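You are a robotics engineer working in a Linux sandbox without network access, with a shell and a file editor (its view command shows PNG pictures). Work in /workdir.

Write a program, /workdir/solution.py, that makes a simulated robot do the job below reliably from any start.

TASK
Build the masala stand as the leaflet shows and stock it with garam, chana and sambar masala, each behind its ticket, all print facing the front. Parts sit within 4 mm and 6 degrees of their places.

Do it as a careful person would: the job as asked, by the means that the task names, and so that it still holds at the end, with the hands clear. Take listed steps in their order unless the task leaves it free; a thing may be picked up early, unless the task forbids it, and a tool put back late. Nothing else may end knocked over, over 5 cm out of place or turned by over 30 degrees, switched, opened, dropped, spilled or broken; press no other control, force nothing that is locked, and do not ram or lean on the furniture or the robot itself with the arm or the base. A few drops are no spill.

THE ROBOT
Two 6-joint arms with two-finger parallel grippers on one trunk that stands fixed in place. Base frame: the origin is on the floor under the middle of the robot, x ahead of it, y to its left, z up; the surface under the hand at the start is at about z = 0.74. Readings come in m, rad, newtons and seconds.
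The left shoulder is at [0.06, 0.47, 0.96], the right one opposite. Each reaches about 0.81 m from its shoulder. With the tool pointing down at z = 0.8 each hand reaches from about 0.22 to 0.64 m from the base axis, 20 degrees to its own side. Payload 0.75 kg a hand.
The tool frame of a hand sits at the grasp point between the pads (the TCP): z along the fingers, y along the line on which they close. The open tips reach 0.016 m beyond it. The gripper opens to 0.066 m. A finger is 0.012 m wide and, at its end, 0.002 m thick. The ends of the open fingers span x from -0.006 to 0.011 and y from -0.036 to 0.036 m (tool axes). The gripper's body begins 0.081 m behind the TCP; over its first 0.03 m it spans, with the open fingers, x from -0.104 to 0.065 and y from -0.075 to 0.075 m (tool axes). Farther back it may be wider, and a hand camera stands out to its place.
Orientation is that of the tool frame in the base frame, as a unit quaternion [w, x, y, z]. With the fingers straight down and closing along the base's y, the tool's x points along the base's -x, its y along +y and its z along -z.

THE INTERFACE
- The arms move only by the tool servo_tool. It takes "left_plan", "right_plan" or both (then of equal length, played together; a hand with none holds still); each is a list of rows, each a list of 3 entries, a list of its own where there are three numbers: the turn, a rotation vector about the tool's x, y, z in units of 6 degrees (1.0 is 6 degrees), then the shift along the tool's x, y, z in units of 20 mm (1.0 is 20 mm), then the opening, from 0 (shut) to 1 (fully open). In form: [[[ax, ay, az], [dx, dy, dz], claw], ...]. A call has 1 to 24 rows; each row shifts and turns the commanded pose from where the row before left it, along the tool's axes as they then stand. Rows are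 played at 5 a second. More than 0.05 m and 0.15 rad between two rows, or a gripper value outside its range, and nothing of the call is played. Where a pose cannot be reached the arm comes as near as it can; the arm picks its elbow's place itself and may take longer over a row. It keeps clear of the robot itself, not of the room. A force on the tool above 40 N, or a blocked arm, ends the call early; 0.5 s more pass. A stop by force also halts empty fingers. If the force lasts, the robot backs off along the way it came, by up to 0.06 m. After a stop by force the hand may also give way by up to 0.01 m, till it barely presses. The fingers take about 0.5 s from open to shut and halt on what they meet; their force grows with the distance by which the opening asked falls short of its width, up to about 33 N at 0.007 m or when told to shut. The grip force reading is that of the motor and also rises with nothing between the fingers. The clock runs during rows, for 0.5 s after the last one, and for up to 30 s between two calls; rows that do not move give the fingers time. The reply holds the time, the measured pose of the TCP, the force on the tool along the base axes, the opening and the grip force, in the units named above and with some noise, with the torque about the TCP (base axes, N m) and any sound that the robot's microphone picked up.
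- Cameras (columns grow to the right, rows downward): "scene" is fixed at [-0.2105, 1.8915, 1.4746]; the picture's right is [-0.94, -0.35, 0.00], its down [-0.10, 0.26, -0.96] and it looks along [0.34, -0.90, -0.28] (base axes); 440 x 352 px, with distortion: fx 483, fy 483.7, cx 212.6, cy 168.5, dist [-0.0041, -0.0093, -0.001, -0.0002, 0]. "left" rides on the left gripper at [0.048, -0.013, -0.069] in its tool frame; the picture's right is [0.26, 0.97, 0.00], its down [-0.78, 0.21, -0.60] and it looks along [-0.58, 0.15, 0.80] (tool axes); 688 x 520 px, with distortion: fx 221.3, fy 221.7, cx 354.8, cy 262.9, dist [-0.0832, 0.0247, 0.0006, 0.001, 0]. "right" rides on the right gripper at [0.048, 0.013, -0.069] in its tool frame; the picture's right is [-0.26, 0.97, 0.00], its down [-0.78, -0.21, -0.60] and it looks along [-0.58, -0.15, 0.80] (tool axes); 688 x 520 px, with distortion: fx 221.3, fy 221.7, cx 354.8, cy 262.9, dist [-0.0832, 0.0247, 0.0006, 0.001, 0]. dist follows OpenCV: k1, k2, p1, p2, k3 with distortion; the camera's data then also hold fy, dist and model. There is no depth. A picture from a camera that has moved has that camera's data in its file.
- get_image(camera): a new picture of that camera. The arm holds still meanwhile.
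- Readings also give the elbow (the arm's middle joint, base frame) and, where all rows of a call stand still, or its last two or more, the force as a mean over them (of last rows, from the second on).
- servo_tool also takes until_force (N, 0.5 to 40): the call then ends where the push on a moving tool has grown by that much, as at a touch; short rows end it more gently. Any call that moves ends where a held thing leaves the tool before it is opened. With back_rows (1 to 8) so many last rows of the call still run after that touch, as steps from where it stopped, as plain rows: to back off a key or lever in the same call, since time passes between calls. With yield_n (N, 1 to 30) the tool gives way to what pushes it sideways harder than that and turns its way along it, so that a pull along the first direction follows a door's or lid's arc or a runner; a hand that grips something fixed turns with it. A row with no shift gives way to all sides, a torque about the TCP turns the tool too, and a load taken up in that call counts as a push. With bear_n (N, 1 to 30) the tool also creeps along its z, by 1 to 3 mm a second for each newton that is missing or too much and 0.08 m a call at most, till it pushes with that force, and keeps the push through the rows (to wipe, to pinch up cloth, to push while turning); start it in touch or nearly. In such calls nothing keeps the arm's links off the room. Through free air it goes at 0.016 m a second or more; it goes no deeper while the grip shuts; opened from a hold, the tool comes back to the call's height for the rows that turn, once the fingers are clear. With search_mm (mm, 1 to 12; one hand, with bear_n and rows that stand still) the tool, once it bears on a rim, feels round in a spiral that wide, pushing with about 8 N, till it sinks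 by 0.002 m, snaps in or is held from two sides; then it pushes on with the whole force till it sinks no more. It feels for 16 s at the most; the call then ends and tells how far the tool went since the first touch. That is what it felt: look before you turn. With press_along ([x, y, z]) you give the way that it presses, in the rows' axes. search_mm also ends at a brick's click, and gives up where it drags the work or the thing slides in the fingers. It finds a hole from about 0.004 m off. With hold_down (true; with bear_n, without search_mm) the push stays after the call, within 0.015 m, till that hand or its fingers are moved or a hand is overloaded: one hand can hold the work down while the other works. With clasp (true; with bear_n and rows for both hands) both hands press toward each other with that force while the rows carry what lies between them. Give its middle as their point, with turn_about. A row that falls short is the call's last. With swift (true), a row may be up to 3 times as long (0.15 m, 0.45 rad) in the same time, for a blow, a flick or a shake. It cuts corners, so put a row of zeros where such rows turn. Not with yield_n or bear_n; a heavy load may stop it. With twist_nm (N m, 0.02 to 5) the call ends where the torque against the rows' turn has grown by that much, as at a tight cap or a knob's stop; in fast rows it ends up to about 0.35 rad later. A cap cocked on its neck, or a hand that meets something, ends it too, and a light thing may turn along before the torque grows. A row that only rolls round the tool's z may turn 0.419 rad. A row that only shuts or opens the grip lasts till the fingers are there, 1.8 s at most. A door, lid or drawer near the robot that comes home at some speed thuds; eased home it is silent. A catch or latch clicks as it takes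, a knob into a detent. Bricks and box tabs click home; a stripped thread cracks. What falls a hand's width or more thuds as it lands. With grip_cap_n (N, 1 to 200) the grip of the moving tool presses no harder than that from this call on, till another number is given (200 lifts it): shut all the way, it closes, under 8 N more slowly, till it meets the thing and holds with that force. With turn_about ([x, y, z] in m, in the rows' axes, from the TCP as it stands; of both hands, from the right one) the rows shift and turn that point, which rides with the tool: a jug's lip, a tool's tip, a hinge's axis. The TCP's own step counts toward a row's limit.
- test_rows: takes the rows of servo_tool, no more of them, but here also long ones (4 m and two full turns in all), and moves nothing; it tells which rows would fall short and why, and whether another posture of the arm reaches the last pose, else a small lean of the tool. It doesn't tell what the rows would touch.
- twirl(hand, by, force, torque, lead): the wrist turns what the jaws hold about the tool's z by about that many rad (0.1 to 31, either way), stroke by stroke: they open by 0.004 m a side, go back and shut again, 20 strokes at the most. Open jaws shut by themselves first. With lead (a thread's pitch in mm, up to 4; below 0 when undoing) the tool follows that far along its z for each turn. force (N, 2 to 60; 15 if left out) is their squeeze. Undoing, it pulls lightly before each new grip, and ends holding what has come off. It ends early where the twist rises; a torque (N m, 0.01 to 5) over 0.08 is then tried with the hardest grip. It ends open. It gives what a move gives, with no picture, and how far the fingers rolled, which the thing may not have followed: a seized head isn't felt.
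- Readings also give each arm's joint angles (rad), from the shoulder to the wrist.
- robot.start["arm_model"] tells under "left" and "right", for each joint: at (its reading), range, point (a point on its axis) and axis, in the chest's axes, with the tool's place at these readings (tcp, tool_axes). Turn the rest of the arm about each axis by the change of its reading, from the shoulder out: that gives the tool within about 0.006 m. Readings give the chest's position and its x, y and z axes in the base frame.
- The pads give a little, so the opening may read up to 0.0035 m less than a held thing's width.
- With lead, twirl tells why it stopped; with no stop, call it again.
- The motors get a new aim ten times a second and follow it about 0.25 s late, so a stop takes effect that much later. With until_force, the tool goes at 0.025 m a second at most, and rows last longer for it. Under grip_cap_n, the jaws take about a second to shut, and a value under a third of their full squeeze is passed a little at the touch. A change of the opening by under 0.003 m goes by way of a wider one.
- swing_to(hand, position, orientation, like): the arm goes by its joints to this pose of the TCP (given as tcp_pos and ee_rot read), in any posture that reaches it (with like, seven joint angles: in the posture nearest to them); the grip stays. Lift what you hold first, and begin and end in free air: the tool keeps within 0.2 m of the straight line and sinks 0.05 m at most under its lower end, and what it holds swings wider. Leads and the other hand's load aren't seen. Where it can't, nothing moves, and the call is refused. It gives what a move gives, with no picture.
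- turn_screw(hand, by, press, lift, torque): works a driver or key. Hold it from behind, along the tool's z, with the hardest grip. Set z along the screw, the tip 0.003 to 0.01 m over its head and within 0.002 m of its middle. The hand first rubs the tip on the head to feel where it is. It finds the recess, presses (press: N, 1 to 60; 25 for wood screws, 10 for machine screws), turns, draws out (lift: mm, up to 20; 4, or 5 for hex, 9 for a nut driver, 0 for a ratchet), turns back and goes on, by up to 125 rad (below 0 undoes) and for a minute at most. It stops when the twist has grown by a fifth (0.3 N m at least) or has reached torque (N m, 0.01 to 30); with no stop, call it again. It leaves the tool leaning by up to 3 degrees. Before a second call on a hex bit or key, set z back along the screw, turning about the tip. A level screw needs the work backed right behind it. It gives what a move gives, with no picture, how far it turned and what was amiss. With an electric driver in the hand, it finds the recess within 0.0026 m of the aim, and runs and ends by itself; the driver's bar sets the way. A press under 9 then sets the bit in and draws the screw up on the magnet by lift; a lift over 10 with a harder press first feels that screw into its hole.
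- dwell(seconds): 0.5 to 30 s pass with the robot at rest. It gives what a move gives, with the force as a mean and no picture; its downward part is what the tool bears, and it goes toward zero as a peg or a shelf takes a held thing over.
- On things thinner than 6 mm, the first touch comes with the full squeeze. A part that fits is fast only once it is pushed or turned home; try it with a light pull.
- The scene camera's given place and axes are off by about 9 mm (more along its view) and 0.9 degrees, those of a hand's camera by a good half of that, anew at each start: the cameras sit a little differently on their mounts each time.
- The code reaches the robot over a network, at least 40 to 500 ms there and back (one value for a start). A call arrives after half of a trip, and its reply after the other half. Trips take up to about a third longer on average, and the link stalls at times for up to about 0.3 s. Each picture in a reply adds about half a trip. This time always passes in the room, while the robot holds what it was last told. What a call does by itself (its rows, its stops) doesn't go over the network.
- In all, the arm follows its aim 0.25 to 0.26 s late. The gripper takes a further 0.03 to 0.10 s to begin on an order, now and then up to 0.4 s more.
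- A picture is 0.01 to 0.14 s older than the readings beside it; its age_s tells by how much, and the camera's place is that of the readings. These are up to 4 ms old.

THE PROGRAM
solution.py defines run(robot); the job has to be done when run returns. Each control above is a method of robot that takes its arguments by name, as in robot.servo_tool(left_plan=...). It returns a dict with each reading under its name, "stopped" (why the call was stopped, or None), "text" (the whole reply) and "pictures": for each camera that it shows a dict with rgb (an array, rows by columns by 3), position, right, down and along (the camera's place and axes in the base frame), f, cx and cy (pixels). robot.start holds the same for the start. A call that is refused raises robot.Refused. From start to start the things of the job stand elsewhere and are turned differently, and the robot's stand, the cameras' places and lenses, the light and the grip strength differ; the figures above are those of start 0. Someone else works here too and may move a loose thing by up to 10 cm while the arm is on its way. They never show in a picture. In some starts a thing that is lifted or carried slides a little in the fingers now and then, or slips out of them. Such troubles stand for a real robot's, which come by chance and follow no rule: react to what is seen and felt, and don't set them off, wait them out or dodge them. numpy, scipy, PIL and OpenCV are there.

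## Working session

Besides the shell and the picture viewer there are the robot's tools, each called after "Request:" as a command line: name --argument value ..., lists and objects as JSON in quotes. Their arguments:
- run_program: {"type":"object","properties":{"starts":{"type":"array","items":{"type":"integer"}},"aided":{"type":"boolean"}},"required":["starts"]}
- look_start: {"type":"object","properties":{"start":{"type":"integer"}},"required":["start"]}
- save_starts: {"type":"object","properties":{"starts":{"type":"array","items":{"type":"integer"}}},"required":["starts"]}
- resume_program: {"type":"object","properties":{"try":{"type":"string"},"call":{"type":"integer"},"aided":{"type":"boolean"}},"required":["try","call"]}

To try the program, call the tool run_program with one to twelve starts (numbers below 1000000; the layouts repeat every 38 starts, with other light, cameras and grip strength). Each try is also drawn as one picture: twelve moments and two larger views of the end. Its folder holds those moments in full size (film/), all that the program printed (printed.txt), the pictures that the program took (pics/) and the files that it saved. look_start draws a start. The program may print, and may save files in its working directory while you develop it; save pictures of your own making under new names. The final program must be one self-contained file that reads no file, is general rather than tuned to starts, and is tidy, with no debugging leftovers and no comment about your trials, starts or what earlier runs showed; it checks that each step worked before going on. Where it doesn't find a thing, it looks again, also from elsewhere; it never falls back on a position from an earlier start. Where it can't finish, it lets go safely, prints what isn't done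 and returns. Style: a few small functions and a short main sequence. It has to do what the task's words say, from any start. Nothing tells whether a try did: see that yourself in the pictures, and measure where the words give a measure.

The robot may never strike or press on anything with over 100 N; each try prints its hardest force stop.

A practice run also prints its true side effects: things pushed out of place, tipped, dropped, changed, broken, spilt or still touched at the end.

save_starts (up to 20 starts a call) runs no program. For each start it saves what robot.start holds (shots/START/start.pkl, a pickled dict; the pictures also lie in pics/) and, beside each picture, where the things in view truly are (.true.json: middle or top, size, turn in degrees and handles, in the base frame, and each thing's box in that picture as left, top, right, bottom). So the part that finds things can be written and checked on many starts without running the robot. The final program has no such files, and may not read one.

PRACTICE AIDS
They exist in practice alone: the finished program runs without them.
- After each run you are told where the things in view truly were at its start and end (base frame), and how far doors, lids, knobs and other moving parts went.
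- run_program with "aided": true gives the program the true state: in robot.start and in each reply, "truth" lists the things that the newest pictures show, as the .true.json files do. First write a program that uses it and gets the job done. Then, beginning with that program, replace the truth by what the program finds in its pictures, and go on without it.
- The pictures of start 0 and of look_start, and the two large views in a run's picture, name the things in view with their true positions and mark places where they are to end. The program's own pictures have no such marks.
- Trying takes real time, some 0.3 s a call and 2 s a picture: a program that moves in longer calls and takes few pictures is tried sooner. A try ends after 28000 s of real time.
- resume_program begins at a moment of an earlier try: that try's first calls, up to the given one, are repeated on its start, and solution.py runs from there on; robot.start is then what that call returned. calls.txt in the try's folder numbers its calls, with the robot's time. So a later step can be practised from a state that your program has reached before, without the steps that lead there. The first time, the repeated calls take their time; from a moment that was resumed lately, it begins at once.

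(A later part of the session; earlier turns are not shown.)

```bash
cd /workdir && cat src/g_*.py src/h_*.py
```

```text
# ---------------------------------------------------------------- moving a hand

FULL_WIDTH, FULL_SQUEEZE = 0.066, 200
FRICTION = np.array([1.5, 8.5, 6, 1.5, 2, 2.5]) * 0.001
SAG = np.array([0, 1.15, 0.6, 0, 3, 0]) * 0.001
LOAD_FRICTION = np.array([0, 1.15, 0, 0, 0, 0]) * 0.001
FOREARM_SHAPE = Shape(brick(80, 80, 330, z=-300))
FINGER = np.array([(-2, 0, 16), (8, 0, 16), (-2, 2.5, 16), (8, 2.5, 16), (-27, 6, -50), (29, 6, -50), (-27, 22, -50), (29, 22, -50),
                   (-20, 32, -42), (23, 32, -42), (-20, 7, -81), (20, 7, -81), (-20, 32, -81), (20, 32, -81)]) * MM


@functools.cache
def hand_shape(width_mm):
    body = [block((-30, 27), (-75, 75), (-115, -81)), block((-35, 35), (-38, 38), (-200, -115)),
            prism((-25, 25), (-27, -115), (-27, -150), (-100, -150), (-120, -126), (-106, -95)),
            prism((-26, 26), (27, -81), (27, -105), (66, -105), (68, -78), (56, -62), (40, -72))]
    return Shape(*both_fingers(FINGER, width_mm * MM), *body)


def bounds(shape, pose):
    middle, half = apply(pose, shape.middle), np.abs(pose[:3, :3]) @ (shape.high - shape.low) / 2
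    return middle - half, middle + half


def gap_from(points, shape, reach):
    points = points[((points > shape.low - reach) & (points < shape.high + reach)).all(1)]
    return shape.gaps(points).min(initial=reach)


class Obstacles:
    """Things as they stand now, ready for distance checks."""

    def __init__(self, things):
        self.solids = [(thing, inv(thing.pose)) for thing in things]
        self.low, self.high = np.swapaxes([bounds(thing.shape, thing.pose) for thing in things], 0, 1)

    def near(self, solids, reach):
        """The things within reach of the given shapes at their poses, each with its distance; below zero where they overlap."""
        for shape, pose in solids:
            low, high = bounds(shape, pose)
            for k in np.flatnonzero(((low - reach < self.high) & (high + reach > self.low)).all(1)):
                thing, back = self.solids[k]
                gap = min(gap_from(apply(back @ pose, shape.edges[0][::2]), thing.shape, reach),
                          gap_from(apply(inv(back @ pose), thing.shape.edges[0][::2]), shape, reach))
                if gap < reach:
                    yield thing, gap

    def gap(self, solids, reach=0.03):
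        return min((gap for _, gap in self.near(solids, reach)), default=reach)

    def clear(self, solids, reach):
        return not any(self.near(solids, reach))


def apart(start, end):
    """Roughly how far the hand travels between two sets of joint readings."""
    return np.abs(end - start) @ (0.6, 0.6, 0.45, 0.25, 0.3, 0.25)


def steps_to(start, end, length):
    """Joint readings on the even way from start to end, about so far apart at the tool."""
    count = int(apart(start, end) / length / 1.5) + 1
    return list(start + np.outer(np.arange(1, count + 1) / count, end - start))


def straightened(stops, clear):
    """Joint readings along a way, without the stops that can be skipped and with a pause at the others."""
    last = next(k for k in range(len(stops) - 1, 0, -1) if k == 1 or clear(stops[0], stops[k]))
    return steps_to(stops[0], stops[last], 0.04) + ([stops[last]] + straightened(stops[last:], clear) if stops[last + 1:] else [])


class Hand(Arm):
    """An arm that can be moved, with what it holds."""

    def __init__(self, robot, name, side):
        super().__init__(name, side)
        self.robot, self.opening, self.held = robot, FULL_WIDTH, None
        self.way, self.drift = np.zeros(6), np.eye(4)
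        self.read(robot.start)
        self.order = self.forward(self.q)

    @property
    def pose(self):
        return self.drift @ self.true_pose(self.q)

    def read(self, reply):
        pose = shift(*reply[self.name + "_tcp_pos"])
        pose[:3, :3] = Rotation.from_quat(np.roll(reply[self.name + "_ee_rot"], -1)).as_matrix()
        self.q, self.width = self.backward(pose), reply[self.name + "_grip_width"]
        self.force, self.reply = np.array(reply[self.name + "_wrist_force"]), reply

    def look(self):
        view = View(self, self.robot.get_image(camera=self.name)["pictures"][self.name], self.width)
        self.q, view.drift = view.q, self.drift
        view.place()
        self.view = view
        return view

    def within_limits(self, q):
        return (q > JOINT_LOW).all() and (q < JOINT_HIGH).all()

    def solids(self, q, width, load=None):
        """The shapes of the hand, its forearm and its load, with their poses at these joint readings."""
        _, wrist, tool = self.drift @ shift(*self.errors[6:9]) @ self.links(q + self.joint_errors(q, self.errors))
        return [(hand_shape(2 * round(min(width, FULL_WIDTH) / MM / 2)), tool), (FOREARM_SHAPE, wrist)] + ([(load[0], tool @ load[1])] if load else [])

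    def solids_at(self, tools, width):
        return [solid for tool in tools for solid in self.solids(self.solve(inv(self.drift) @ tool), width)]

    def body(self):
        return [Thing(self.name, shape, pose) for shape, pose in self.solids(self.q, self.width)]

    def send(self, orders, **options):
        """Plays joint orders as rows; returns why it stopped early, or None."""
        poses = [self.order]
        for q in orders:
            poses += between(poses[-1], self.forward(q), 0.045, 0.14)
        steps = [to_vector(inv(a) @ b) for a, b in zip(poses, poses[1:])]
        rows = [[(s[3:] / (6 * DEG)).tolist(), (s[:3] / 0.02).tolist(), self.opening / FULL_WIDTH] for s in steps]
        for first in range(0, len(rows), 24):
            reply = self.robot.servo_tool(**{self.name + "_plan": rows[first:first + 24]}, **options)
            self.read(reply)
            self.order = self.forward(self.q) if reply["stopped"] else poses[min(first + 24, len(rows))]
            self.check_hold()
            if reply["stopped"]:
                return reply["stopped"]

    def check_hold(self):
        thing = self.held
        if thing and self.width < span(thing.shape, thing.grasp) - 0.0028:
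            self.held = None
            thing.put(thing.pose, None)
            raise Trouble(f"the {thing.name} slipped out of the fingers", thing)

    def order_for(self, q):
        """The order that brings each joint to q against its weight and, the way it now moves, its friction."""
        return q + self.way * FRICTION + (self.way * LOAD_FRICTION - SAG) * weight_torques(q)

    def follow(self, path, free=True, **options):
        """Moves through joint readings. In free air, where it ends up tells where its order really stands."""
        orders, last = [], self.q
        for q in path:
            self.way = np.where(np.abs(q - last) > np.minimum(FRICTION / 2, 0.0025), np.sign(q - last), self.way)
            orders.append(self.order_for(q))
            last = q
        stopped = self.send(orders + [orders[-1]] * (1 + (len(path) > 2)), **options)
        if free and not stopped:
            self.order = self.order @ from_vector(0.65 * to_vector(inv(self.order) @ self.forward(self.order_for(self.q))))
        return stopped

    def glide(self, goal, step=0.015, **options):
        """Moves the tool along a straight line."""
        return self.follow(self.solve(inv(self.drift) @ np.array(between(self.pose, goal, step))), **options)

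    def grip(self, opening, squeeze=FULL_SQUEEZE):
        self.opening = min(opening, FULL_WIDTH)
        self.send([self.backward(self.order)] * 3, grip_cap_n=squeeze)

    def raised(self, q, size):
        """Joint readings at random about so far above these, and toward the shoulder."""
        pose = self.true_pose(q)
        inward = (self.shoulder - pose[:3, 3]) * (1, 1, 0)
        q = self.solve(shift(*size * (np.random.rand() * 2 * inward + np.random.randn(3) * 0.35 + (0, 0, 0.8))) @ pose)
        return (q + size * np.random.randn(6) * (0, 0, 0, 1, 1.5, 0)).clip(JOINT_LOW + 0.03, JOINT_HIGH - 0.03)

    def route(self, goal, obstacles):
        """A way through the joints from here to the goal that keeps clear of the obstacles. Ways are grown from both ends till two meet."""
        load = self.held and (self.held.shape, self.held.local)
        ends, care = np.array([self.q, goal]), 1
        gaps = np.array([obstacles.gap(self.solids(q, self.width, load)) for q in ends])

        def clear(start, end):
            margin = lambda q: min(0.01 + 0.015 * care, *(gaps - 0.002 + 0.09 * care * apart(q, ends)))
            return all(obstacles.clear(self.solids(q, self.width, load), margin(q)) for q in np.random.permutation(steps_to(start, end, 0.015)))

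        ways = [[self.q]], [[goal]]
        for attempt in range(1500):
            care, side = np.clip(1.3 - attempt / 700, 0, 1), attempt % 2
            way = ways[side][int(len(ways[side]) * np.random.rand() ** 2)]
            part, size = np.random.rand(2) ** 2 * min(attempt / 20, 1) * (0.5, 0.25)
            stop = self.raised(way[-1] + part * (ends[1 - side] - way[-1]), size) if attempt else self.q
            if not attempt or clear(way[-1], stop):
                ways[side].append(way + [stop])
                other = min(ways[1 - side], key=lambda other: apart(other[-1], stop) * np.random.uniform(1, 2))
                if clear(stop, other[-1]):
                    return straightened((way + [stop] + other[::-1])[::1 - 2 * side], clear)
        raise Trouble(f"the {self.name} hand finds no clear way")

    def go(self, goal, obstacles):
        stopped = self.follow(self.route(goal, obstacles))
        self.drift = np.eye(4)
        if stopped:
            raise Trouble(f"the {self.name} hand was stopped: {stopped}")


# ---------------------------------------------------------------- the room and looking at it

WALL_VIEW = 0.55, 0.3, 1.2, 0, 65
REST = 0.30, 0.58, 1.15, 0, 0
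SURVEY = [(0.30, 0.10, 1.06, 0, 0), (0.40, 0.16, 1.06, 75, 0), (0.47, 0.18, 1.06, -15, 10), (0.56, 0.36, 1.08, 0, 12),
          (0.54, 0.62, 1.08, -50, 5), (0.42, 0.44, 1.08, 0, -5), (0.30, 0.40, 1.08, 0, -5)]
STOCK = {"sign": 1, **dict.fromkeys(RACKED, 1), "rail": 1, "other": 2, **dict.fromkeys(LANES, 3)}


class Room:
    """Both hands, everything that has been found, and the steps of the job."""

    def __init__(self, robot):
        self.hands = [Hand(robot, "left", 1), Hand(robot, "right", -1)]
        self.things, self.steps, self.passes = [], leaflet_steps(), {}
        self.base = self.table = None
        self.fixtures = [Thing("table", Shape(brick(900, 1900, 40, x=600, z=-40)), shift(z=TABLE)),
                         Thing("deck", DECK, shift(z=TABLE)), Thing("mast", Shape(brick(300, 130, 900, x=-70)), shift(z=TABLE))]

    def named(self, *names):
        return [thing for thing in self.things if thing.name in names]

    def resting(self):
        """The things that no hand holds, and whose shape is known well enough to go by."""
        return [thing for thing in self.things if thing.carrier not in self.hands and thing.shape is not LEAFLET]

    def loose(self):
        """The parts that stand on the table by themselves, and so can be stood aside."""
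        return [thing for thing in self.named(*MOVABLE) if not thing.carrier]

    def other(self, hand):
        return self.hands[hand is self.hands[0]]

    def scene(self):
        """All that may hide something from a camera."""
        return self.things + self.fixtures[1:] + [part for hand in self.hands for part in hand.body()]

    def obstacles(self, hand, without=(), alone=False):
        """All that a hand must keep clear of; alone, without the other arm."""
        things = [thing for thing in self.things if thing.carrier is not hand and thing not in without]
        return Obstacles(self.fixtures + things + ([] if alone else self.other(hand).body()))

    def travel(self, hand, q):
        """Takes a hand to these joint readings, after moving the other one out of its way."""
        other = self.other(hand)
        load = hand.held and (hand.held.shape, hand.held.local)
        sweep = [solid for step in steps_to(hand.q, q, 0.05) for solid in hand.solids(step, hand.width, load)]
        if not other.held and not Obstacles(other.body()).clear(sweep, 0.06):
            self.rest(other)
        hand.go(q, self.obstacles(hand))

    def stance(self, hand, x, y, z, heading, tilt):
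        return hand.solve(aim(x, y * hand.side, z, heading * hand.side, tilt))

    def rest(self, hand):
        hand.go(self.stance(hand, *REST), self.obstacles(hand))


def outlook(bearing, slope, distance, roll):
    """A pose from which a camera sees the origin in the clear part of its picture.

    It looks along the bearing, so far from straight down and rolled about its line of sight."""
    return aim(0, 0, 0, bearing, slope, roll) @ shift(z=-distance) @ turn(1, 12 * DEG)


OUTLOOKS = np.array([outlook(*option) for option in itertools.product(
    range(0, 360, 15), (25, 40, 55, 70), (0.16, 0.21, 0.27, 0.34, 0.42), (-50, 0, 50))])


def clearness(view, thing, scene):
    """How well a view fixes the thing within the plane of its broad face, in pixels for each mm."""
    points, ways = view.edge_points(thing, scene)
    if len(points) < 10:
        return 0
    rows = view.edge_rates(points, ways)[0] @ twist_map(thing.pose @ shift(z=0.02))[:, [0, 2, 4]] / (1, 1, thing.shape.high[0] + 0.03)
    return np.sqrt(np.linalg.eigvalsh(rows.T @ rows)[0].clip(0)) * MM


def vantage(hand, thing, scene, around, merit):
    """Joint readings, clear of what is around, from which the hand's camera sees a broad face of the thing best."""
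    places = shift(*apply(thing.pose, thing.shape.high * (0, 0, 0.5))) @ OUTLOOKS
    tools = places @ shift(*-hand.mount[:3, 3])
    rays = OUTLOOKS[:, :3, 3]
    promise = np.abs(rays @ thing.pose[:3, 1]) / (rays ** 2).sum(1) - 0.3 * hand.strain(tools, 0.6) + np.random.rand(len(rays))
    stances = [hand.q, *hand.solve(tools[np.argsort(-promise)[:np.isfinite(promise).sum()]])]
    view, options = copy.copy(hand.view), [(0, hand.q)]
    view.drift, view.slack = np.eye(4), np.zeros(6)
    for view.q in itertools.islice((q for q in stances if around.clear(hand.solids(q, hand.width), 0.04)), 40):
        view.place()
        options.append((merit(view, thing, scene) - 0.1 * np.abs(view.q - hand.q).max(), view.q))
    return max(options, key=lambda option: option[0])


def calibrate_cameras(room):
    """Sees the fingers against the wall, to learn where each camera sits and what white is to it."""
    for hand in room.hands[::-1]:
        for lift in (0, 0.06, -0.04):
            room.travel(hand, room.stance(hand, *np.add(WALL_VIEW, (0, 0, lift, 0, 200 * abs(lift)))))
            views = []
            for opening in (FULL_WIDTH, 0.02):
                hand.grip(opening)
                views.append(hand.look())
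            hand.mount, fit = fit_mount(hand, views)
            if fit > 0.6:
                break
        else:
            raise Trouble(f"the {hand.name} camera does not show the fingers")
        hand.white = np.float32(np.median(views[0].rgb[20:150].reshape(-1, 3), 0))
        hand.grip(0.002)


def views_of(room, hand, point, stray=0):
    """Pictures of a place from above, with the arm in differing postures."""
    views, around = [], room.obstacles(hand, alone=True)
    heading = np.arctan2(*(point - hand.shoulder)[1::-1]) / DEG + np.random.uniform(-stray, stray)
    for bearing, steep, roll in ((0, 10, 0), (30, 20, 60), (-30, 20, -60), (0, 45, -30), (-15, 30, 80)):
        options = itertools.product(range(steep, 66, 5), np.arange(0.26, 0.62, 0.03))
        for slope, distance in sorted(options, key=lambda option: option[1] + option[0] * 0.004):
            tool = shift(*point) @ outlook(heading + bearing * hand.side, slope, distance, roll * hand.side) @ shift(*-hand.mount[:3, 3])
            q = hand.solve(tool)
            if tool[2, 3] > 1.0 and hand.within_limits(q) and around.clear(hand.solids(q, hand.width), 0.04):
                room.travel(hand, q)
                views.append(hand.look())
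                break
    return views


def rough_base(views):
    """The middle of the broad maroon patch, and the way its sides run."""
    patch = cv2.GaussianBlur(votes(views, "maroon", 0.05), (0, 0), 2) > 0.6
    patch = cv2.morphologyEx(np.uint8(patch), cv2.MORPH_OPEN, cv2.getStructuringElement(cv2.MORPH_ELLIPSE, (25, 25)))
    if not patch.any():
        raise Trouble("the base is not to be seen")
    outline = max(cv2.findContours(patch, cv2.RETR_LIST, cv2.CHAIN_APPROX_SIMPLE)[0], key=cv2.contourArea)
    (column, row), _, angle = cv2.minAreaRect(outline)
    return planar(GRID_X[0] + row * CELL, GRID_Y[0] + column * CELL, -angle * DEG)


def calibrate_arms(room, views):
    """Finds the base, and from the way it shows in many pictures, the errors of both arms."""
    pose = rough_base(views)
    base = Thing("base", BASE, pose)
    close = [view for hand in room.hands for view in views_of(room, hand, pose[:3, 3] + (0, 0, 0.04))]
    turns = np.array([-9, -6, -3, 0, 3, 6, 9]) * DEG
    for view, quarter in itertools.product(close, range(4)):
        fit, shown = lock_on(base, view, turns + quarter * np.pi / 2)
        if fit > 0.72:
            break
    base.local = planar(*shown[:2, 3], yaw_of(shown))
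    locked = []
    for view in close:
        fit, shown = lock_on(base, view, turns)
        if fit > 0.72:
            view.slack = to_vector(inv(view.camera) @ base.pose @ inv(shown) @ view.camera)
            view.place()
            locked.append(view)
    if any(sum(view.arm is hand for view in locked) < 2 for hand in room.hands):
        raise Trouble("the base could not be measured")
    adjust(locked, {base: ON_TABLE}, radii=(3, 3, 2, 2, 1.5), arms=room.hands)
    for view in views + close:
        view.place()
    room.base, room.things = base, [base]
    return close


def overview(room, offset):
    views = []
    for hand in room.hands:
        for stance in SURVEY:
            room.travel(hand, room.stance(hand, *np.add(stance, offset)))
            views.append(hand.look())
    return views


def take_stock(room, views):
    """Lists the things that the views show; returns the kinds of which some are missing."""
    for wide, (kind, count) in itertools.product((False, True), STOCK.items()):
        if len(room.named(kind)) < count:
            discover(views, kind, room.things, count - len(room.named(kind)), wide)
    return [kind for kind, count in STOCK.items() if len(room.named(kind)) < count]


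def read_print(room, thing, views):
    """Finds which face of a thing is its front, looking from nearer if need be."""
    for _ in range(3):
        if abs(facing(thing, views, room.things)) > 1.2:
            break
        plainness = lambda view, *_: sum(abs(weight) for weight, *_ in faces(thing, [view], room.things))
        options = [(*vantage(hand, thing, room.things, room.obstacles(hand, alone=True), plainness), hand) for hand in room.hands]
        _, q, hand = max(options, key=lambda option: option[0])
        room.travel(hand, q)
        observe(room, [hand])
        views.append(hand.view)
    if facing(thing, views, room.things) < 0:
        thing.local = thing.local @ turn(2, np.pi)


def survey(room):
    """Looks over the whole table and lists what stands on it."""
    room.things = []
    for hand in room.hands:
        hand.errors = np.zeros(len(ERROR_SPREAD))
    calibrate_cameras(room)
    above = overview(room, 0)
    views = above + calibrate_arms(room, above)
    for attempt in range(4):
        if attempt == 2:
            views += overview(room, (-0.04, 0.07, 0.02, 20, 6))
        missing = take_stock(room, views)
        adjust(views, {thing: FIXED if thing.carrier else ON_TABLE for thing in room.things}, radii=(3, 3, 2, 2, 1.5), arms=room.hands)
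        if not missing:
            break
    else:
        raise Trouble("not found on the table: " + ", ".join(missing))
    room.table = find_table(above, room.things)
    room.things.append(Thing("leaflet", LEAFLET, room.table.pose @ shift(0.13, 0.395, 0)))
    for thing in room.named("sign", "ticket", *LANES):
        read_print(room, thing, views)
    for ticket, name in zip(sorted(room.named("ticket"), key=lambda thing: greenness(thing, views, room.things)), LANES):
        ticket.name = name + " ticket"
    note("surveyed", views_all=views)
```

```bash
cd /workdir && cat src/i_*.py src/j_*.py
```

```text
# ---------------------------------------------------------------- choosing grasps

PAD = shift(0.003, 0, 0.010)
BACK_OFF = shift(z=-0.05)
# Where on its broad face a part may be pinched (x and z in mm), and what speaks against that point.
PINCHES = {BOX: [(0, 95, 0), (-22, 95, 0.2), (22, 95, 0.2), (-25, 60, 0.6), (25, 60, 0.6), (-22, 15, 1), (22, 15, 1), (0, 102, 1)],
           DIVIDER: [(62, 97, 0.1), (35, 86, 0), (5, 75, 0.6), (-35, 60, 1.2), (70, 50, 1.5), (-70, 30, 2), (0, 15, 1)],
           TICKET: [(0, 32, 0), (-16, 32, 0.6), (16, 32, 0.6), (-19, 12, 1), (19, 12, 1)],
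           POST: [(0, 172, 0), (0, 140, 0.3), (0, 90, 0.8), (-3, 110, 1.5), (3, 110, 1.5)],
           RAIL: [(0, 16, 0), (-20, 16, 0.8), (20, 16, 0.8), (-45, 16, 2.5), (45, 16, 2.5), (0, 6, 1)],
           SIGN: [(0, 54, 0), (-20, 54, 1), (20, 54, 1), (0, 16, 1)]}
# Where a part that lies on a broad face may be pinched by its edges (x and z in mm), and whether across its height.
EDGE_PINCHES = {TICKET: [(0, 14, 0), (0, 28, 0), (-16, 21, 1), (16, 21, 1)], RAIL: [(-45, 10, 1), (45, 10, 1), (-20, 10, 1), (20, 10, 1)]}
TILTS = (0, 10, 20, 28, 35, 40, 45, 52, 60, 75, 90, 110, 135, 160)
# How far the fingers open beyond a part, how much of that has to be free (mm), and what speaks against so little.
OPENINGS = ((24, 24, 0), (12, 12, 0.3), (10, 0, 5))
MEETINGS = np.array([planar(x, y, yaw * DEG, z) @ turn(1, lean * DEG) for x in (0.28, 0.38) for y in (-0.12, 0, 0.12)
                     for z in (1.08, 1.16) for yaw in range(0, 360, 30) for lean in (0, -30, 30)])
LEAN_COST = 2 * np.abs(MEETINGS[:, 2, 0])
HANDOVER_COST, BLOCKER_COST = 3, 8

Access = collections.namedtuple("Access", "cost opening blockers")
Plan = collections.namedtuple("Plan", "cost thing source chain target tools blockers")
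Swing = collections.namedtuple("Swing", "cost thing hand grasp way tools blockers")


def cheapest(options):
    return min(options, key=lambda option: option[0])


def pinch(x, z, tilt, flip):
    """The tool's pose on a part, with the pads at this point of its broad face."""
    return shift(x * MM, 0, z * MM) @ turn(1, (180 - tilt) * DEG) @ turn(2, flip * np.pi) @ inv(PAD)


@functools.cache
def grasps_on(shape):
    """All tool poses at which the hand can hold a part, and what speaks against each."""
    part, found = Obstacles([Thing("part", shape, np.eye(4))]), []
    tilts = {sign * tilt for tilt in TILTS for sign in (1, -1)}
    for (x, z, cost), tilt, flip, quarter in itertools.product(PINCHES[shape], sorted(tilts), (0, 1), range(1 + (shape is POST))):
        pose = turn(2, quarter * np.pi / 2) @ pinch(x, z, tilt, flip)
        inside = shape.gaps(apply(pose @ PAD, [(0, 0.8 * shape.high[1], -0.03)])).min() < 0
        if part.clear([(hand_shape(round(span(shape, pose) / MM) + 24), pose)], 0.006):
            found.append((pose, cost + abs(tilt) / 90 + inside))
    for (x, z, across), side, flip, tilt in itertools.product(EDGE_PINCHES.get(shape, []), (1, -1), (0, 2), (0, -18, 18, -32, 32)):
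        tips = shift(x * MM, side * (0.006 - shape.high[1]), z * MM) @ turn(0, side * np.pi / 2) @ turn(2, (1 + across + flip) * np.pi / 2)
        found.append((tips @ turn(1, tilt * DEG) @ shift(-0.003, 0, -0.016 - 0.004 * abs(np.tan(tilt * DEG))), 4 + abs(tilt) / 20))
    return tuple(map(np.array, zip(*found)))


class Station:
    """A pose at which a part is taken up or set down. It is reached from rise above, and the part is let go at drop."""

    def __init__(self, room, thing, pose, rise=0.04, drop=0, cost=0):
        self.shape, self.pose, self.rise, self.drop, self.cost = thing.shape, pose, rise, drop, cost
        self.obstacles = Obstacles(room.fixtures + [other for other in room.things if other is not thing])

    def strain(self, hand, grasps, spare=1.0):
        tools = self.pose @ grasps
        return hand.strain_along([tools @ BACK_OFF, tools, shift(z=self.rise) @ tools], spare) + self.cost

    def access(self, hand, grasp, loose=(), least=0.003):
        """How wide the fingers can open here, and which of the loose parts would first have to be stood aside."""
        tool, width = shift(z=1.3 * self.drop) @ self.pose @ grasp, span(self.shape, grasp)
        best = Access(np.inf, width + 0.01, [])
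        for spare, free, cost in OPENINGS[1:] if self.drop else OPENINGS:
            if cost < best.cost:
                blockers = list(dict(self.obstacles.near(hand.solids_at([tool, tool @ BACK_OFF], width + free * MM), least)))
                if all(thing in loose for thing in blockers):
                    best = cheapest([best, Access(cost + BLOCKER_COST * len(blockers), width + spare * MM, blockers)])
        return best


def meeting(room, thing, holds):
    """The best pose in the air at which both hands can have the part in these grasps, or None."""
    middle = shift(*-np.mean([(grasp @ PAD)[:3, 3] for grasp in holds.values()], 0))
    poses = MEETINGS @ middle
    costs = LEAN_COST + sum(hand.strain_along([poses @ grasp, poses @ grasp @ BACK_OFF]) for hand, grasp in holds.items())
    around = Obstacles(room.fixtures + [other for other in room.things if other is not thing])
    for k in np.argsort(costs)[:min(12, np.isfinite(costs).sum())]:
        left, right = (hand.solids_at([poses[k] @ holds[hand]], span(thing.shape, holds[hand]) + 0.024) for hand in room.hands)
        if not Obstacles([Thing("hand", *solid) for solid in left]).clear(right, 0.007):
            return None
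        if around.clear([*left, *right, (thing.shape, poses[k])], 0.04):
            return poses[k]


def handover_costs(room, shape, grasps):
    """For each grasp of the left hand and each of the right one, what it costs to pass the part between them."""
    if grasps.tobytes() not in room.passes:
        poses = MEETINGS[:, None] @ np.array([shift(*-pad) for pad in (grasps @ PAD)[:, :3, 3]]) @ grasps
        left, right = (np.float32(hand.strain(poses, 1.5) + LEAN_COST[:, None] / 2) for hand in room.hands)
        costs = np.array([(row[:, None] + right).min(0) for row in left.T]) + HANDOVER_COST
        pads = np.swapaxes([apply(grasp, both_fingers(PAD[:3, 3], span(shape, grasp))) for grasp in grasps], 0, 1)
        tips = np.min([cdist(one, other) for one in pads for other in pads], 0)
        backs = cdist(*[(grasps @ shift(z=-0.09))[:, :3, 3]] * 2)
        room.passes[grasps.tobytes()] = np.float32(np.where((tips > 0.025) & (backs > 0.125), costs + 0.2 / (backs + 0.01), np.inf))
    return room.passes[grasps.tobytes()]


def cheapest_chain(starts, passes, ends):
    """The best sequence of (hand, grasp) with up to three handovers, and its cost."""
    values = [ends]
    for _ in range(3):
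        values.append(np.array([(passes + values[-1][1]).min(1), (passes.T + values[-1][0]).min(1)]))
    totals = starts + values
    count, side, k = np.unravel_index(totals.argmin(), totals.shape)
    chain = [(side, k)]
    for value in values[:count][::-1]:
        side, k = 1 - side, ((passes.T if side else passes)[k] + value[1 - side]).argmin()
        chain.append((side, k))
    return totals.min(), chain


def plan(room, thing, targets, loose=()):
    """The cheapest chain of hands and grasps that takes a part from where it is to one of the target stations."""
    grasps, own = grasps_on(thing.shape)
    held = np.zeros(len(grasps), bool)
    if thing.carrier in room.hands:
        grasps, own, held = np.r_[grasps, [thing.grasp]], np.r_[own, 0], np.r_[held, True]
        source, starts = None, np.array([np.where(held & (thing.carrier is hand), 0, np.inf) for hand in room.hands])
    else:
        source = Station(room, thing, thing.pose)
        starts = np.array([source.strain(hand, grasps) + own / 2 for hand in room.hands])
    ends = np.array([[target.strain(hand, grasps, np.where(held, 0.4, 1)[:, None]) + own for hand in room.hands] for target in targets])
    passes, known = handover_costs(room, thing.shape, grasps) + np.float32(own[:, None] + own) / 2, {}
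    while True:
        cost, chain = cheapest_chain(starts, passes, ends.min(0))
        if np.isinf(cost):
            return Plan(cost, thing, None, [], None, [], [])
        best = ends[:, chain[-1][0], chain[-1][1]].argmin()
        stops = [(source, *chain[0], starts)] * bool(source) + [(targets[best], *chain[-1], ends[best])]
        pairs = [dict(pair) for pair in zip(chain, chain[1:])]
        if fresh := [stop for stop in stops if stop[:3] not in known]:
            station, side, k, costs = fresh[0]
            known[station, side, k] = station.access(room.hands[side], grasps[k], loose, 0.001 if held[k] else 0.003)
            costs[side, k] += known[station, side, k].cost
        elif bad := next((pair for pair in pairs if meeting(room, thing, {room.hands[i]: grasps[pair[i]] for i in pair}) is None), None):
            passes[bad[0], bad[1]] = np.inf
        else:
            return Plan(cost, thing, source, [(room.hands[side], grasps[k]) for side, k in chain], targets[best],
                        [station.pose @ grasps[k] for station, _, k, _ in stops], sum((known[stop[:3]].blockers for stop in stops), []))


@functools.cache
def swings():
    """Ways to get the open fingers slantwise around one end of a box and swing it round or draw it in: cost, grasp, and the box's way."""
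    found = []
    for slant, end, side in itertools.product((15, 25, 33, 40, 46), (0, np.pi), (1, -1)):
        hook, angle, full = 12 - slant / 8, -side * slant * DEG, max(slant, 28)
        width = 2 * BOX.high[1] / np.cos(angle) + hook * MM * abs(np.tan(angle))
        corner = turn(2, end) @ shift(BOX.high[0], side * BOX.high[1]) @ turn(2, angle) @ shift(y=-side * width / 2)
        for cost, pivot, degrees, draw in ((0, -0.04, full, 0.02), (0.5, -0.04, full, 0), (1, 0, full, 0), (2, -0.04, 15, 0.06), (3, -0.04, 18, 0.015)):
            middle = turn(2, end) @ shift(pivot)
            way = [shift(*corner[:3, 0] * draw * part) @ middle @ turn(2, -side * degrees * DEG * part) @ inv(middle) for part in np.linspace(0, 1, 5)]
            found += [(cost + slant / 8 + z / 100, corner @ pinch(6 - hook, z, -tilt, flip), np.array(way))
                      for z, tilt, flip in itertools.product((55, 75, 95), (40, 50, 56, 62, 70, 80), (0, 1))]
    return found


def plan_swing(room, box, loose=()):
    """The best swing for a box that stands too far off for a square grasp."""
    options, best = [], Swing(np.inf, box, None, None, None, [], [])
    for (cost, grasp, way), hand in itertools.product(swings(), room.hands):
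        tools = box.pose @ np.array([grasp @ BACK_OFF, *(way @ grasp), way[-1] @ grasp @ BACK_OFF])
        options.append(Swing(cost + hand.strain_along(tools, 0.3), box, hand, grasp, way, tools, []))
    around = Obstacles(room.fixtures + [other for other in room.things if other is not box])
    for option in sorted(options, key=lambda option: option.cost):
        if option.cost < best.cost and Obstacles([box]).clear(option.hand.solids_at(option.tools[:2], FULL_WIDTH), 0.001):
            solids = option.hand.solids_at(option.tools, FULL_WIDTH) + [(BOX, shift(z=0.01) @ pose) for pose in box.pose @ option.way[1:]]
            blockers = list(dict(around.near(solids, 0.003)))
            if all(thing in loose for thing in blockers):
                best = cheapest([best, option._replace(cost=option.cost + BLOCKER_COST * len(blockers), blockers=blockers)])
    return best


# ---------------------------------------------------------------- the stand, and where it can be built

class Seat:
    """The place of one part on the base (mm), and how it goes in.

    It is brought from rise above, meets the stand at depth, is held back by lead till then and let go at drop."""

    def __init__(self, name, shape, x, y, z, depth, rise, yaw=0, lead=0, drop=0, bearer=None):
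        self.name, self.shape, self.bearer, self.part, self.aside = name, shape, bearer, None, 0
        self.depth, self.rise, self.lead, self.drop = np.array([depth, rise, lead, drop]) * MM
        self.local = planar(x * MM, y * MM, yaw * DEG, z * MM)

    def nearest(self, base, pose):
        return max(self.poses(base), key=lambda own: own[:3, 0] @ pose[:3, 0])

    def goal(self, base, pose):
        """Where a part that is near this pose has to go, given how the part that bears it really sits."""
        if not self.bearer:
            return self.nearest(base, pose)
        return self.bearer.part.pose @ inv(self.bearer.nearest(base, self.bearer.part.pose)) @ self.nearest(base, pose)

    def poses(self, base):
        """The poses that fill this seat equally well."""
        ways = {RAIL: 2, POST: 4}.get(self.shape, 1)
        return [base.pose @ self.local @ turn(2, 2 * np.pi * k / ways) for k in range(ways)]

    def stations(self, room, thing):
        return [Station(room, thing, pose, self.rise, self.drop) for pose in self.poses(room.base)]

    def wrists(self):
        """Where, seen from the base, a wrist may be that holds the part over this seat."""
        x, z, _ = PINCHES[self.shape][0]
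        tilt = 20 if self.shape is RAIL else 38
        tools = [turn(2, quarter * np.pi / 2 * (self.shape is POST)) @ pinch(x, z, sign * tilt, 0) for sign in (1, -1) for quarter in (0, 1)]
        return (shift(z=self.rise) @ self.local @ np.array(tools) @ shift(z=-HAND))[:, :3, 3]


def leaflet_steps():
    """The seats of each step, in the leaflet's order."""
    rail = Seat("rail", RAIL, 0, -106, 16, 12, 35, drop=7)
    posts = [Seat("post", POST, x, 105, 30, 50, 68) for x in (-115, 115)]
    return [[Seat("divider", DIVIDER, x, 2, 12, 68, 85, yaw=90, lead=-3) for x in SLOTS],
            [rail],
            [Seat(name + " ticket", TICKET, x, -106, 24, 12, 30, bearer=rail) for name, x in LANES.items()],
            *[[Seat(name, BOX, x, y, z, depth, depth + 14) for name, x in LANES.items()]
              for y, z, depth in ((-53.5, 22, 65), (4.5, 47, 62), (62, 72, 52))],
            posts,
            [Seat("sign", SIGN, 0, 105, 195, 20, 38)]]


def foresee(room, thing, place):
    """The room as it will be when the last part of this kind is due, with the base at this place; and the stations for that part."""
    seats = [seat for step in room.steps for seat in step]
    *earlier, last = seats[:max(k for k, seat in enumerate(seats) if seat.name == thing.name) + 1]
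    earlier += [seat for step in room.steps if last in step for seat in step if seat is not last]
    later = copy.copy(room)
    later.base = Thing("base", BASE, planar(*place))
    later.things = [other for other in room.things if other.name not in [seat.name for seat in [last, *earlier]] and other is not room.base]
    later.things += [later.base] + [Thing(seat.name, seat.shape, seat.local, later.base) for seat in set(earlier)]
    return later, last.stations(later, thing)


def farthest(room, seat, places):
    """How far the nearer arm must stretch to fill a seat, with the base at each of these places (x, y, yaw)."""
    wrists = seat.wrists()
    flat = (places[:, 0] + 1j * places[:, 1])[:, None] + np.exp(1j * places[:, 2:]) * (wrists[:, 0] + 1j * wrists[:, 1])
    return np.min([np.hypot(np.abs(flat - complex(*hand.shoulder[:2])), wrists[:, 2] + TABLE - hand.shoulder[2]) for hand in room.hands], (0, 2))


def stretch_at(room, places):
    return np.max([farthest(room, seat, np.atleast_2d(places)) for step in room.steps for seat in step if not seat.part], 0)


# Walls of the base that can be pinched: x, y and z of their tops, their thickness (mm), and the way they run.
WALLS = [(x, y, z, width, 0) for x in (-112, -70, -22, 22, 70, 112) for y, z, width in ((-83, 30, 14), (-24.5, 55, 13), (33.5, 80, 13))]
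WALLS += [(x, 103, 80, 38, 0) for x in (-85, -22, 22, 85)]
WALLS += [(x, y, z, 18.6, 90) for x in (-150.7, 150.7) for y, z in ((-58, 30), (2, 55), (62, 80))]
MOVABLE = {"sign": 0.003, "rail": 0.003, **dict.fromkeys(LANES, 0.012)}
EASY_REACH = 0.555


def dragged(place, grip, moves, steps=12):
    """The places that the base passes through as its grip point is drawn along each of the moves."""
    point, yaw = complex(*place[:2]) + np.exp(1j * place[2]) * grip, np.full(len(moves), place[2])
    places = []
    for k in range(1, steps + 1):
        yaw = yaw + (np.conj(np.exp(1j * yaw) * grip) * moves / steps).imag / (0.2 ** 2 + abs(grip) ** 2)
        middle = point + moves * k / steps - np.exp(1j * yaw) * grip
        places.append(np.c_[middle.real, middle.imag, yaw])
    return np.array(places)


def base_gap(places, thing):
    """How near the base comes to a thing on the table, at each of these places."""
    low, high = thing.shape.low, thing.shape.high
    xs, ys = (np.linspace(low[k], high[k], int((high[k] - low[k]) / 0.02) + 2) for k in (0, 1))
    outline = apply(thing.pose, [(x, y, 0) for x in xs for y in ys if x in xs[[0, -1]] or y in ys[[0, -1]]])
    local = np.complex64(outline[:, 0] + 1j * outline[:, 1] - (places[..., :1] + 1j * places[..., 1:2])) * np.exp(-1j * places[..., 2:])
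    return np.maximum(np.abs(local.real) - BASE.high[0], np.abs(local.imag) - BASE.high[1]).min(-1)


def rate_pulls(room, wall):
    """Rates straight pulls at one wall: for each, the stretch that is left plus its drawbacks, and the base's way."""
    here = place_of(room.base.pose)
    moves = np.array([complex(x, y) for x in np.arange(-0.33, 0.01, 0.01) for y in np.arange(-0.1, 0.101, 0.01)])
    slant = np.abs(np.cos(np.angle(moves) - here[2] - wall[4] * DEG))
    ways = dragged(here, complex(*wall[:2]) * MM, moves)
    stretch = stretch_at(room, ways[-1])
    front = ways[-1, :, 0] - np.abs(np.c_[np.cos(ways[-1, :, 2]), np.sin(ways[-1, :, 2])]) @ BASE.high[:2]
    overhang = (room.table.pose[0, 3] + TABLE_TOP.low[0] - front).clip(0)
    costs = np.maximum(stretch, EASY_REACH) + 0.05 * stretch + 0.01 * np.abs(moves) + 0.25 * overhang + 0.002 * slant
    keep = (overhang < 0.025) & (front > 0.235) & (stretch < stretch_at(room, here) - 0.006) & ((slant < 0.7) | (wall[3] > 30))
    ways, costs = ways[:, keep], costs[keep]
    for thing in room.things:
        now = base_gap(here, thing)
        if thing is not room.base and not thing.carrier and now < 0.2:
            gaps = base_gap(ways, thing).min(0)
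            crowding = np.where(gaps < min(0.006, now - 0.002), np.inf, 0.4 * (min(0.025, now) - gaps).clip(0))
            costs += np.minimum(crowding, MOVABLE.get(thing.name, np.inf))
    return costs, ways


def wall_grasps(wall):
    x, y, z, _, yaw = wall
    seat = planar(x * MM, y * MM, yaw * DEG, z * MM)
    return np.array([seat @ pinch(0, abs(tilt) / 14 - 2, tilt, flip) for tilt in (-38, -28, -15, 0, 15, 28, 38) for flip in (0, 1)])


def choose_pull(room):
    """The pull that best brings the base within reach: hand, wall, grasp, the base's way and what is in that way; or None."""
    options = []
    for wall in WALLS:
        costs, ways = rate_pulls(room, wall)
        grasps = wall_grasps(wall)
        for k in np.argsort(costs)[:min(40, np.isfinite(costs).sum())]:
            poses = np.array([shift(z=0.05) @ room.base.pose, room.base.pose, planar(*ways[5, k]), planar(*ways[-1, k])])
            for hand in room.hands:
                strain = hand.strain_along(poses[:, None] @ grasps)
                options += [(costs[k] + 0.002 * strain[j], hand, wall, grasps[j], ways[:, k]) for j in np.flatnonzero(np.isfinite(strain))]
    for _, hand, wall, grasp, way in sorted(options, key=lambda option: option[0])[:300]:
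        loose = [thing for thing in room.loose() if base_gap(way, thing).min() < min(0.008, base_gap(place_of(room.base.pose), thing) - 0.002)]
        stand = room.base.group(room.things)
        around = room.obstacles(hand, stand + loose, alone=True)
        shape = hand_shape(2 * round(wall[3] / 2) + 20)
        if Obstacles(stand).clear([(shape, shift(z=0.004) @ room.base.pose @ grasp)], 0.0001) and \
                around.clear([(shape, pose @ grasp) for pose in [room.base.pose] + [planar(*place) for place in way]], 0.008):
            return hand, wall, grasp, way, loose


def free_spots(room, thing, zones):
    """Spots on the table where a part fits, off the zones and no two alike; and how much room it has at each."""
    low, high = thing.shape.low, thing.shape.high
    spots = np.array([planar(x, y, yaw * DEG) for x in np.arange(0.24, 0.7, 0.02) for y in np.arange(-0.8, 0.8, 0.015) for yaw in range(0, 180, 15)])
    outline = np.array([(x, y, 0, 1) for x in np.linspace(low[0], high[0], int(high[0] / 0.015) + 2) for y in (low[1], high[1])]).T
    points = np.swapaxes(spots @ outline, 1, 2)
    gaps = 0.01 + (TABLE_TOP.high[:2] - np.abs(points @ inv(room.table.pose).T)[..., :2]).min((1, 2))
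    for shape, pose in [(other.shape, other.pose) for other in room.things if other is not thing and not other.carrier] + zones:
        local = (points @ inv(pose).T)[..., :2]
        gaps = np.minimum(gaps, np.maximum(local - shape.high[:2], shape.low[:2] - local).max(2).min(1))
        spots, points, gaps = (values[gaps > 0.015] for values in (spots, points, gaps))
    merits, kept = gaps.clip(0, 0.06) - 0.02 * np.abs(spots[:, 0, 3] - 0.42), []
    while len(kept) < 200 and np.isfinite(merits).any():
        kept.append(best := merits.argmax())
        merits[(np.linalg.norm(spots[:, :2, 3] - spots[best, :2, 3], axis=1) < 0.04) & (np.abs(spots[:, :2, 0] @ spots[best, :2, 0]) > 0.9)] = -np.inf
    return np.r_[spots[kept], spots[kept] @ turn(2, np.pi)], np.tile(gaps[kept].clip(0, 0.06), 2)


def parking(room, thing, zones, place):
    """Stations on the table at which a part can wait until it is due, the base being at this place by then."""
    spots, gaps = free_spots(room, thing, zones + [(BASE, planar(*place) @ shift(y=-0.06))])
    (later, goals), here = foresee(room, thing, place), Station(room, thing, thing.pose)
    grasps = grasps_on(thing.shape)[0][grasps_on(thing.shape)[1] < 0.8]
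    there, onward = [], []
    for hand in room.hands:
        strain = hand.strain(spots[:, None] @ grasps)
        there.append((strain + here.strain(hand, grasps)).min(1))
        onward.append(np.minimum(strain + np.min([goal.strain(hand, grasps) for goal in goals], 0), strain + 5).min(1))
    costs = np.min(there, 0).clip(0, 6) + np.min(onward, 0) - 80 * gaps
    stations = []
    for k in np.argsort(costs)[:40]:
        cost = plan(later, Thing(thing.name, thing.shape, spots[k]), goals).cost
        stations.append(Station(room, thing, spots[k], cost=min(cost, 30) - 80 * gaps[k]))
        if sum(station.cost < 10 for station in stations) == 12:
            break
    if not stations:
        raise Stuck(f"there is no room to stand the {thing.name} aside")
    return stations
```

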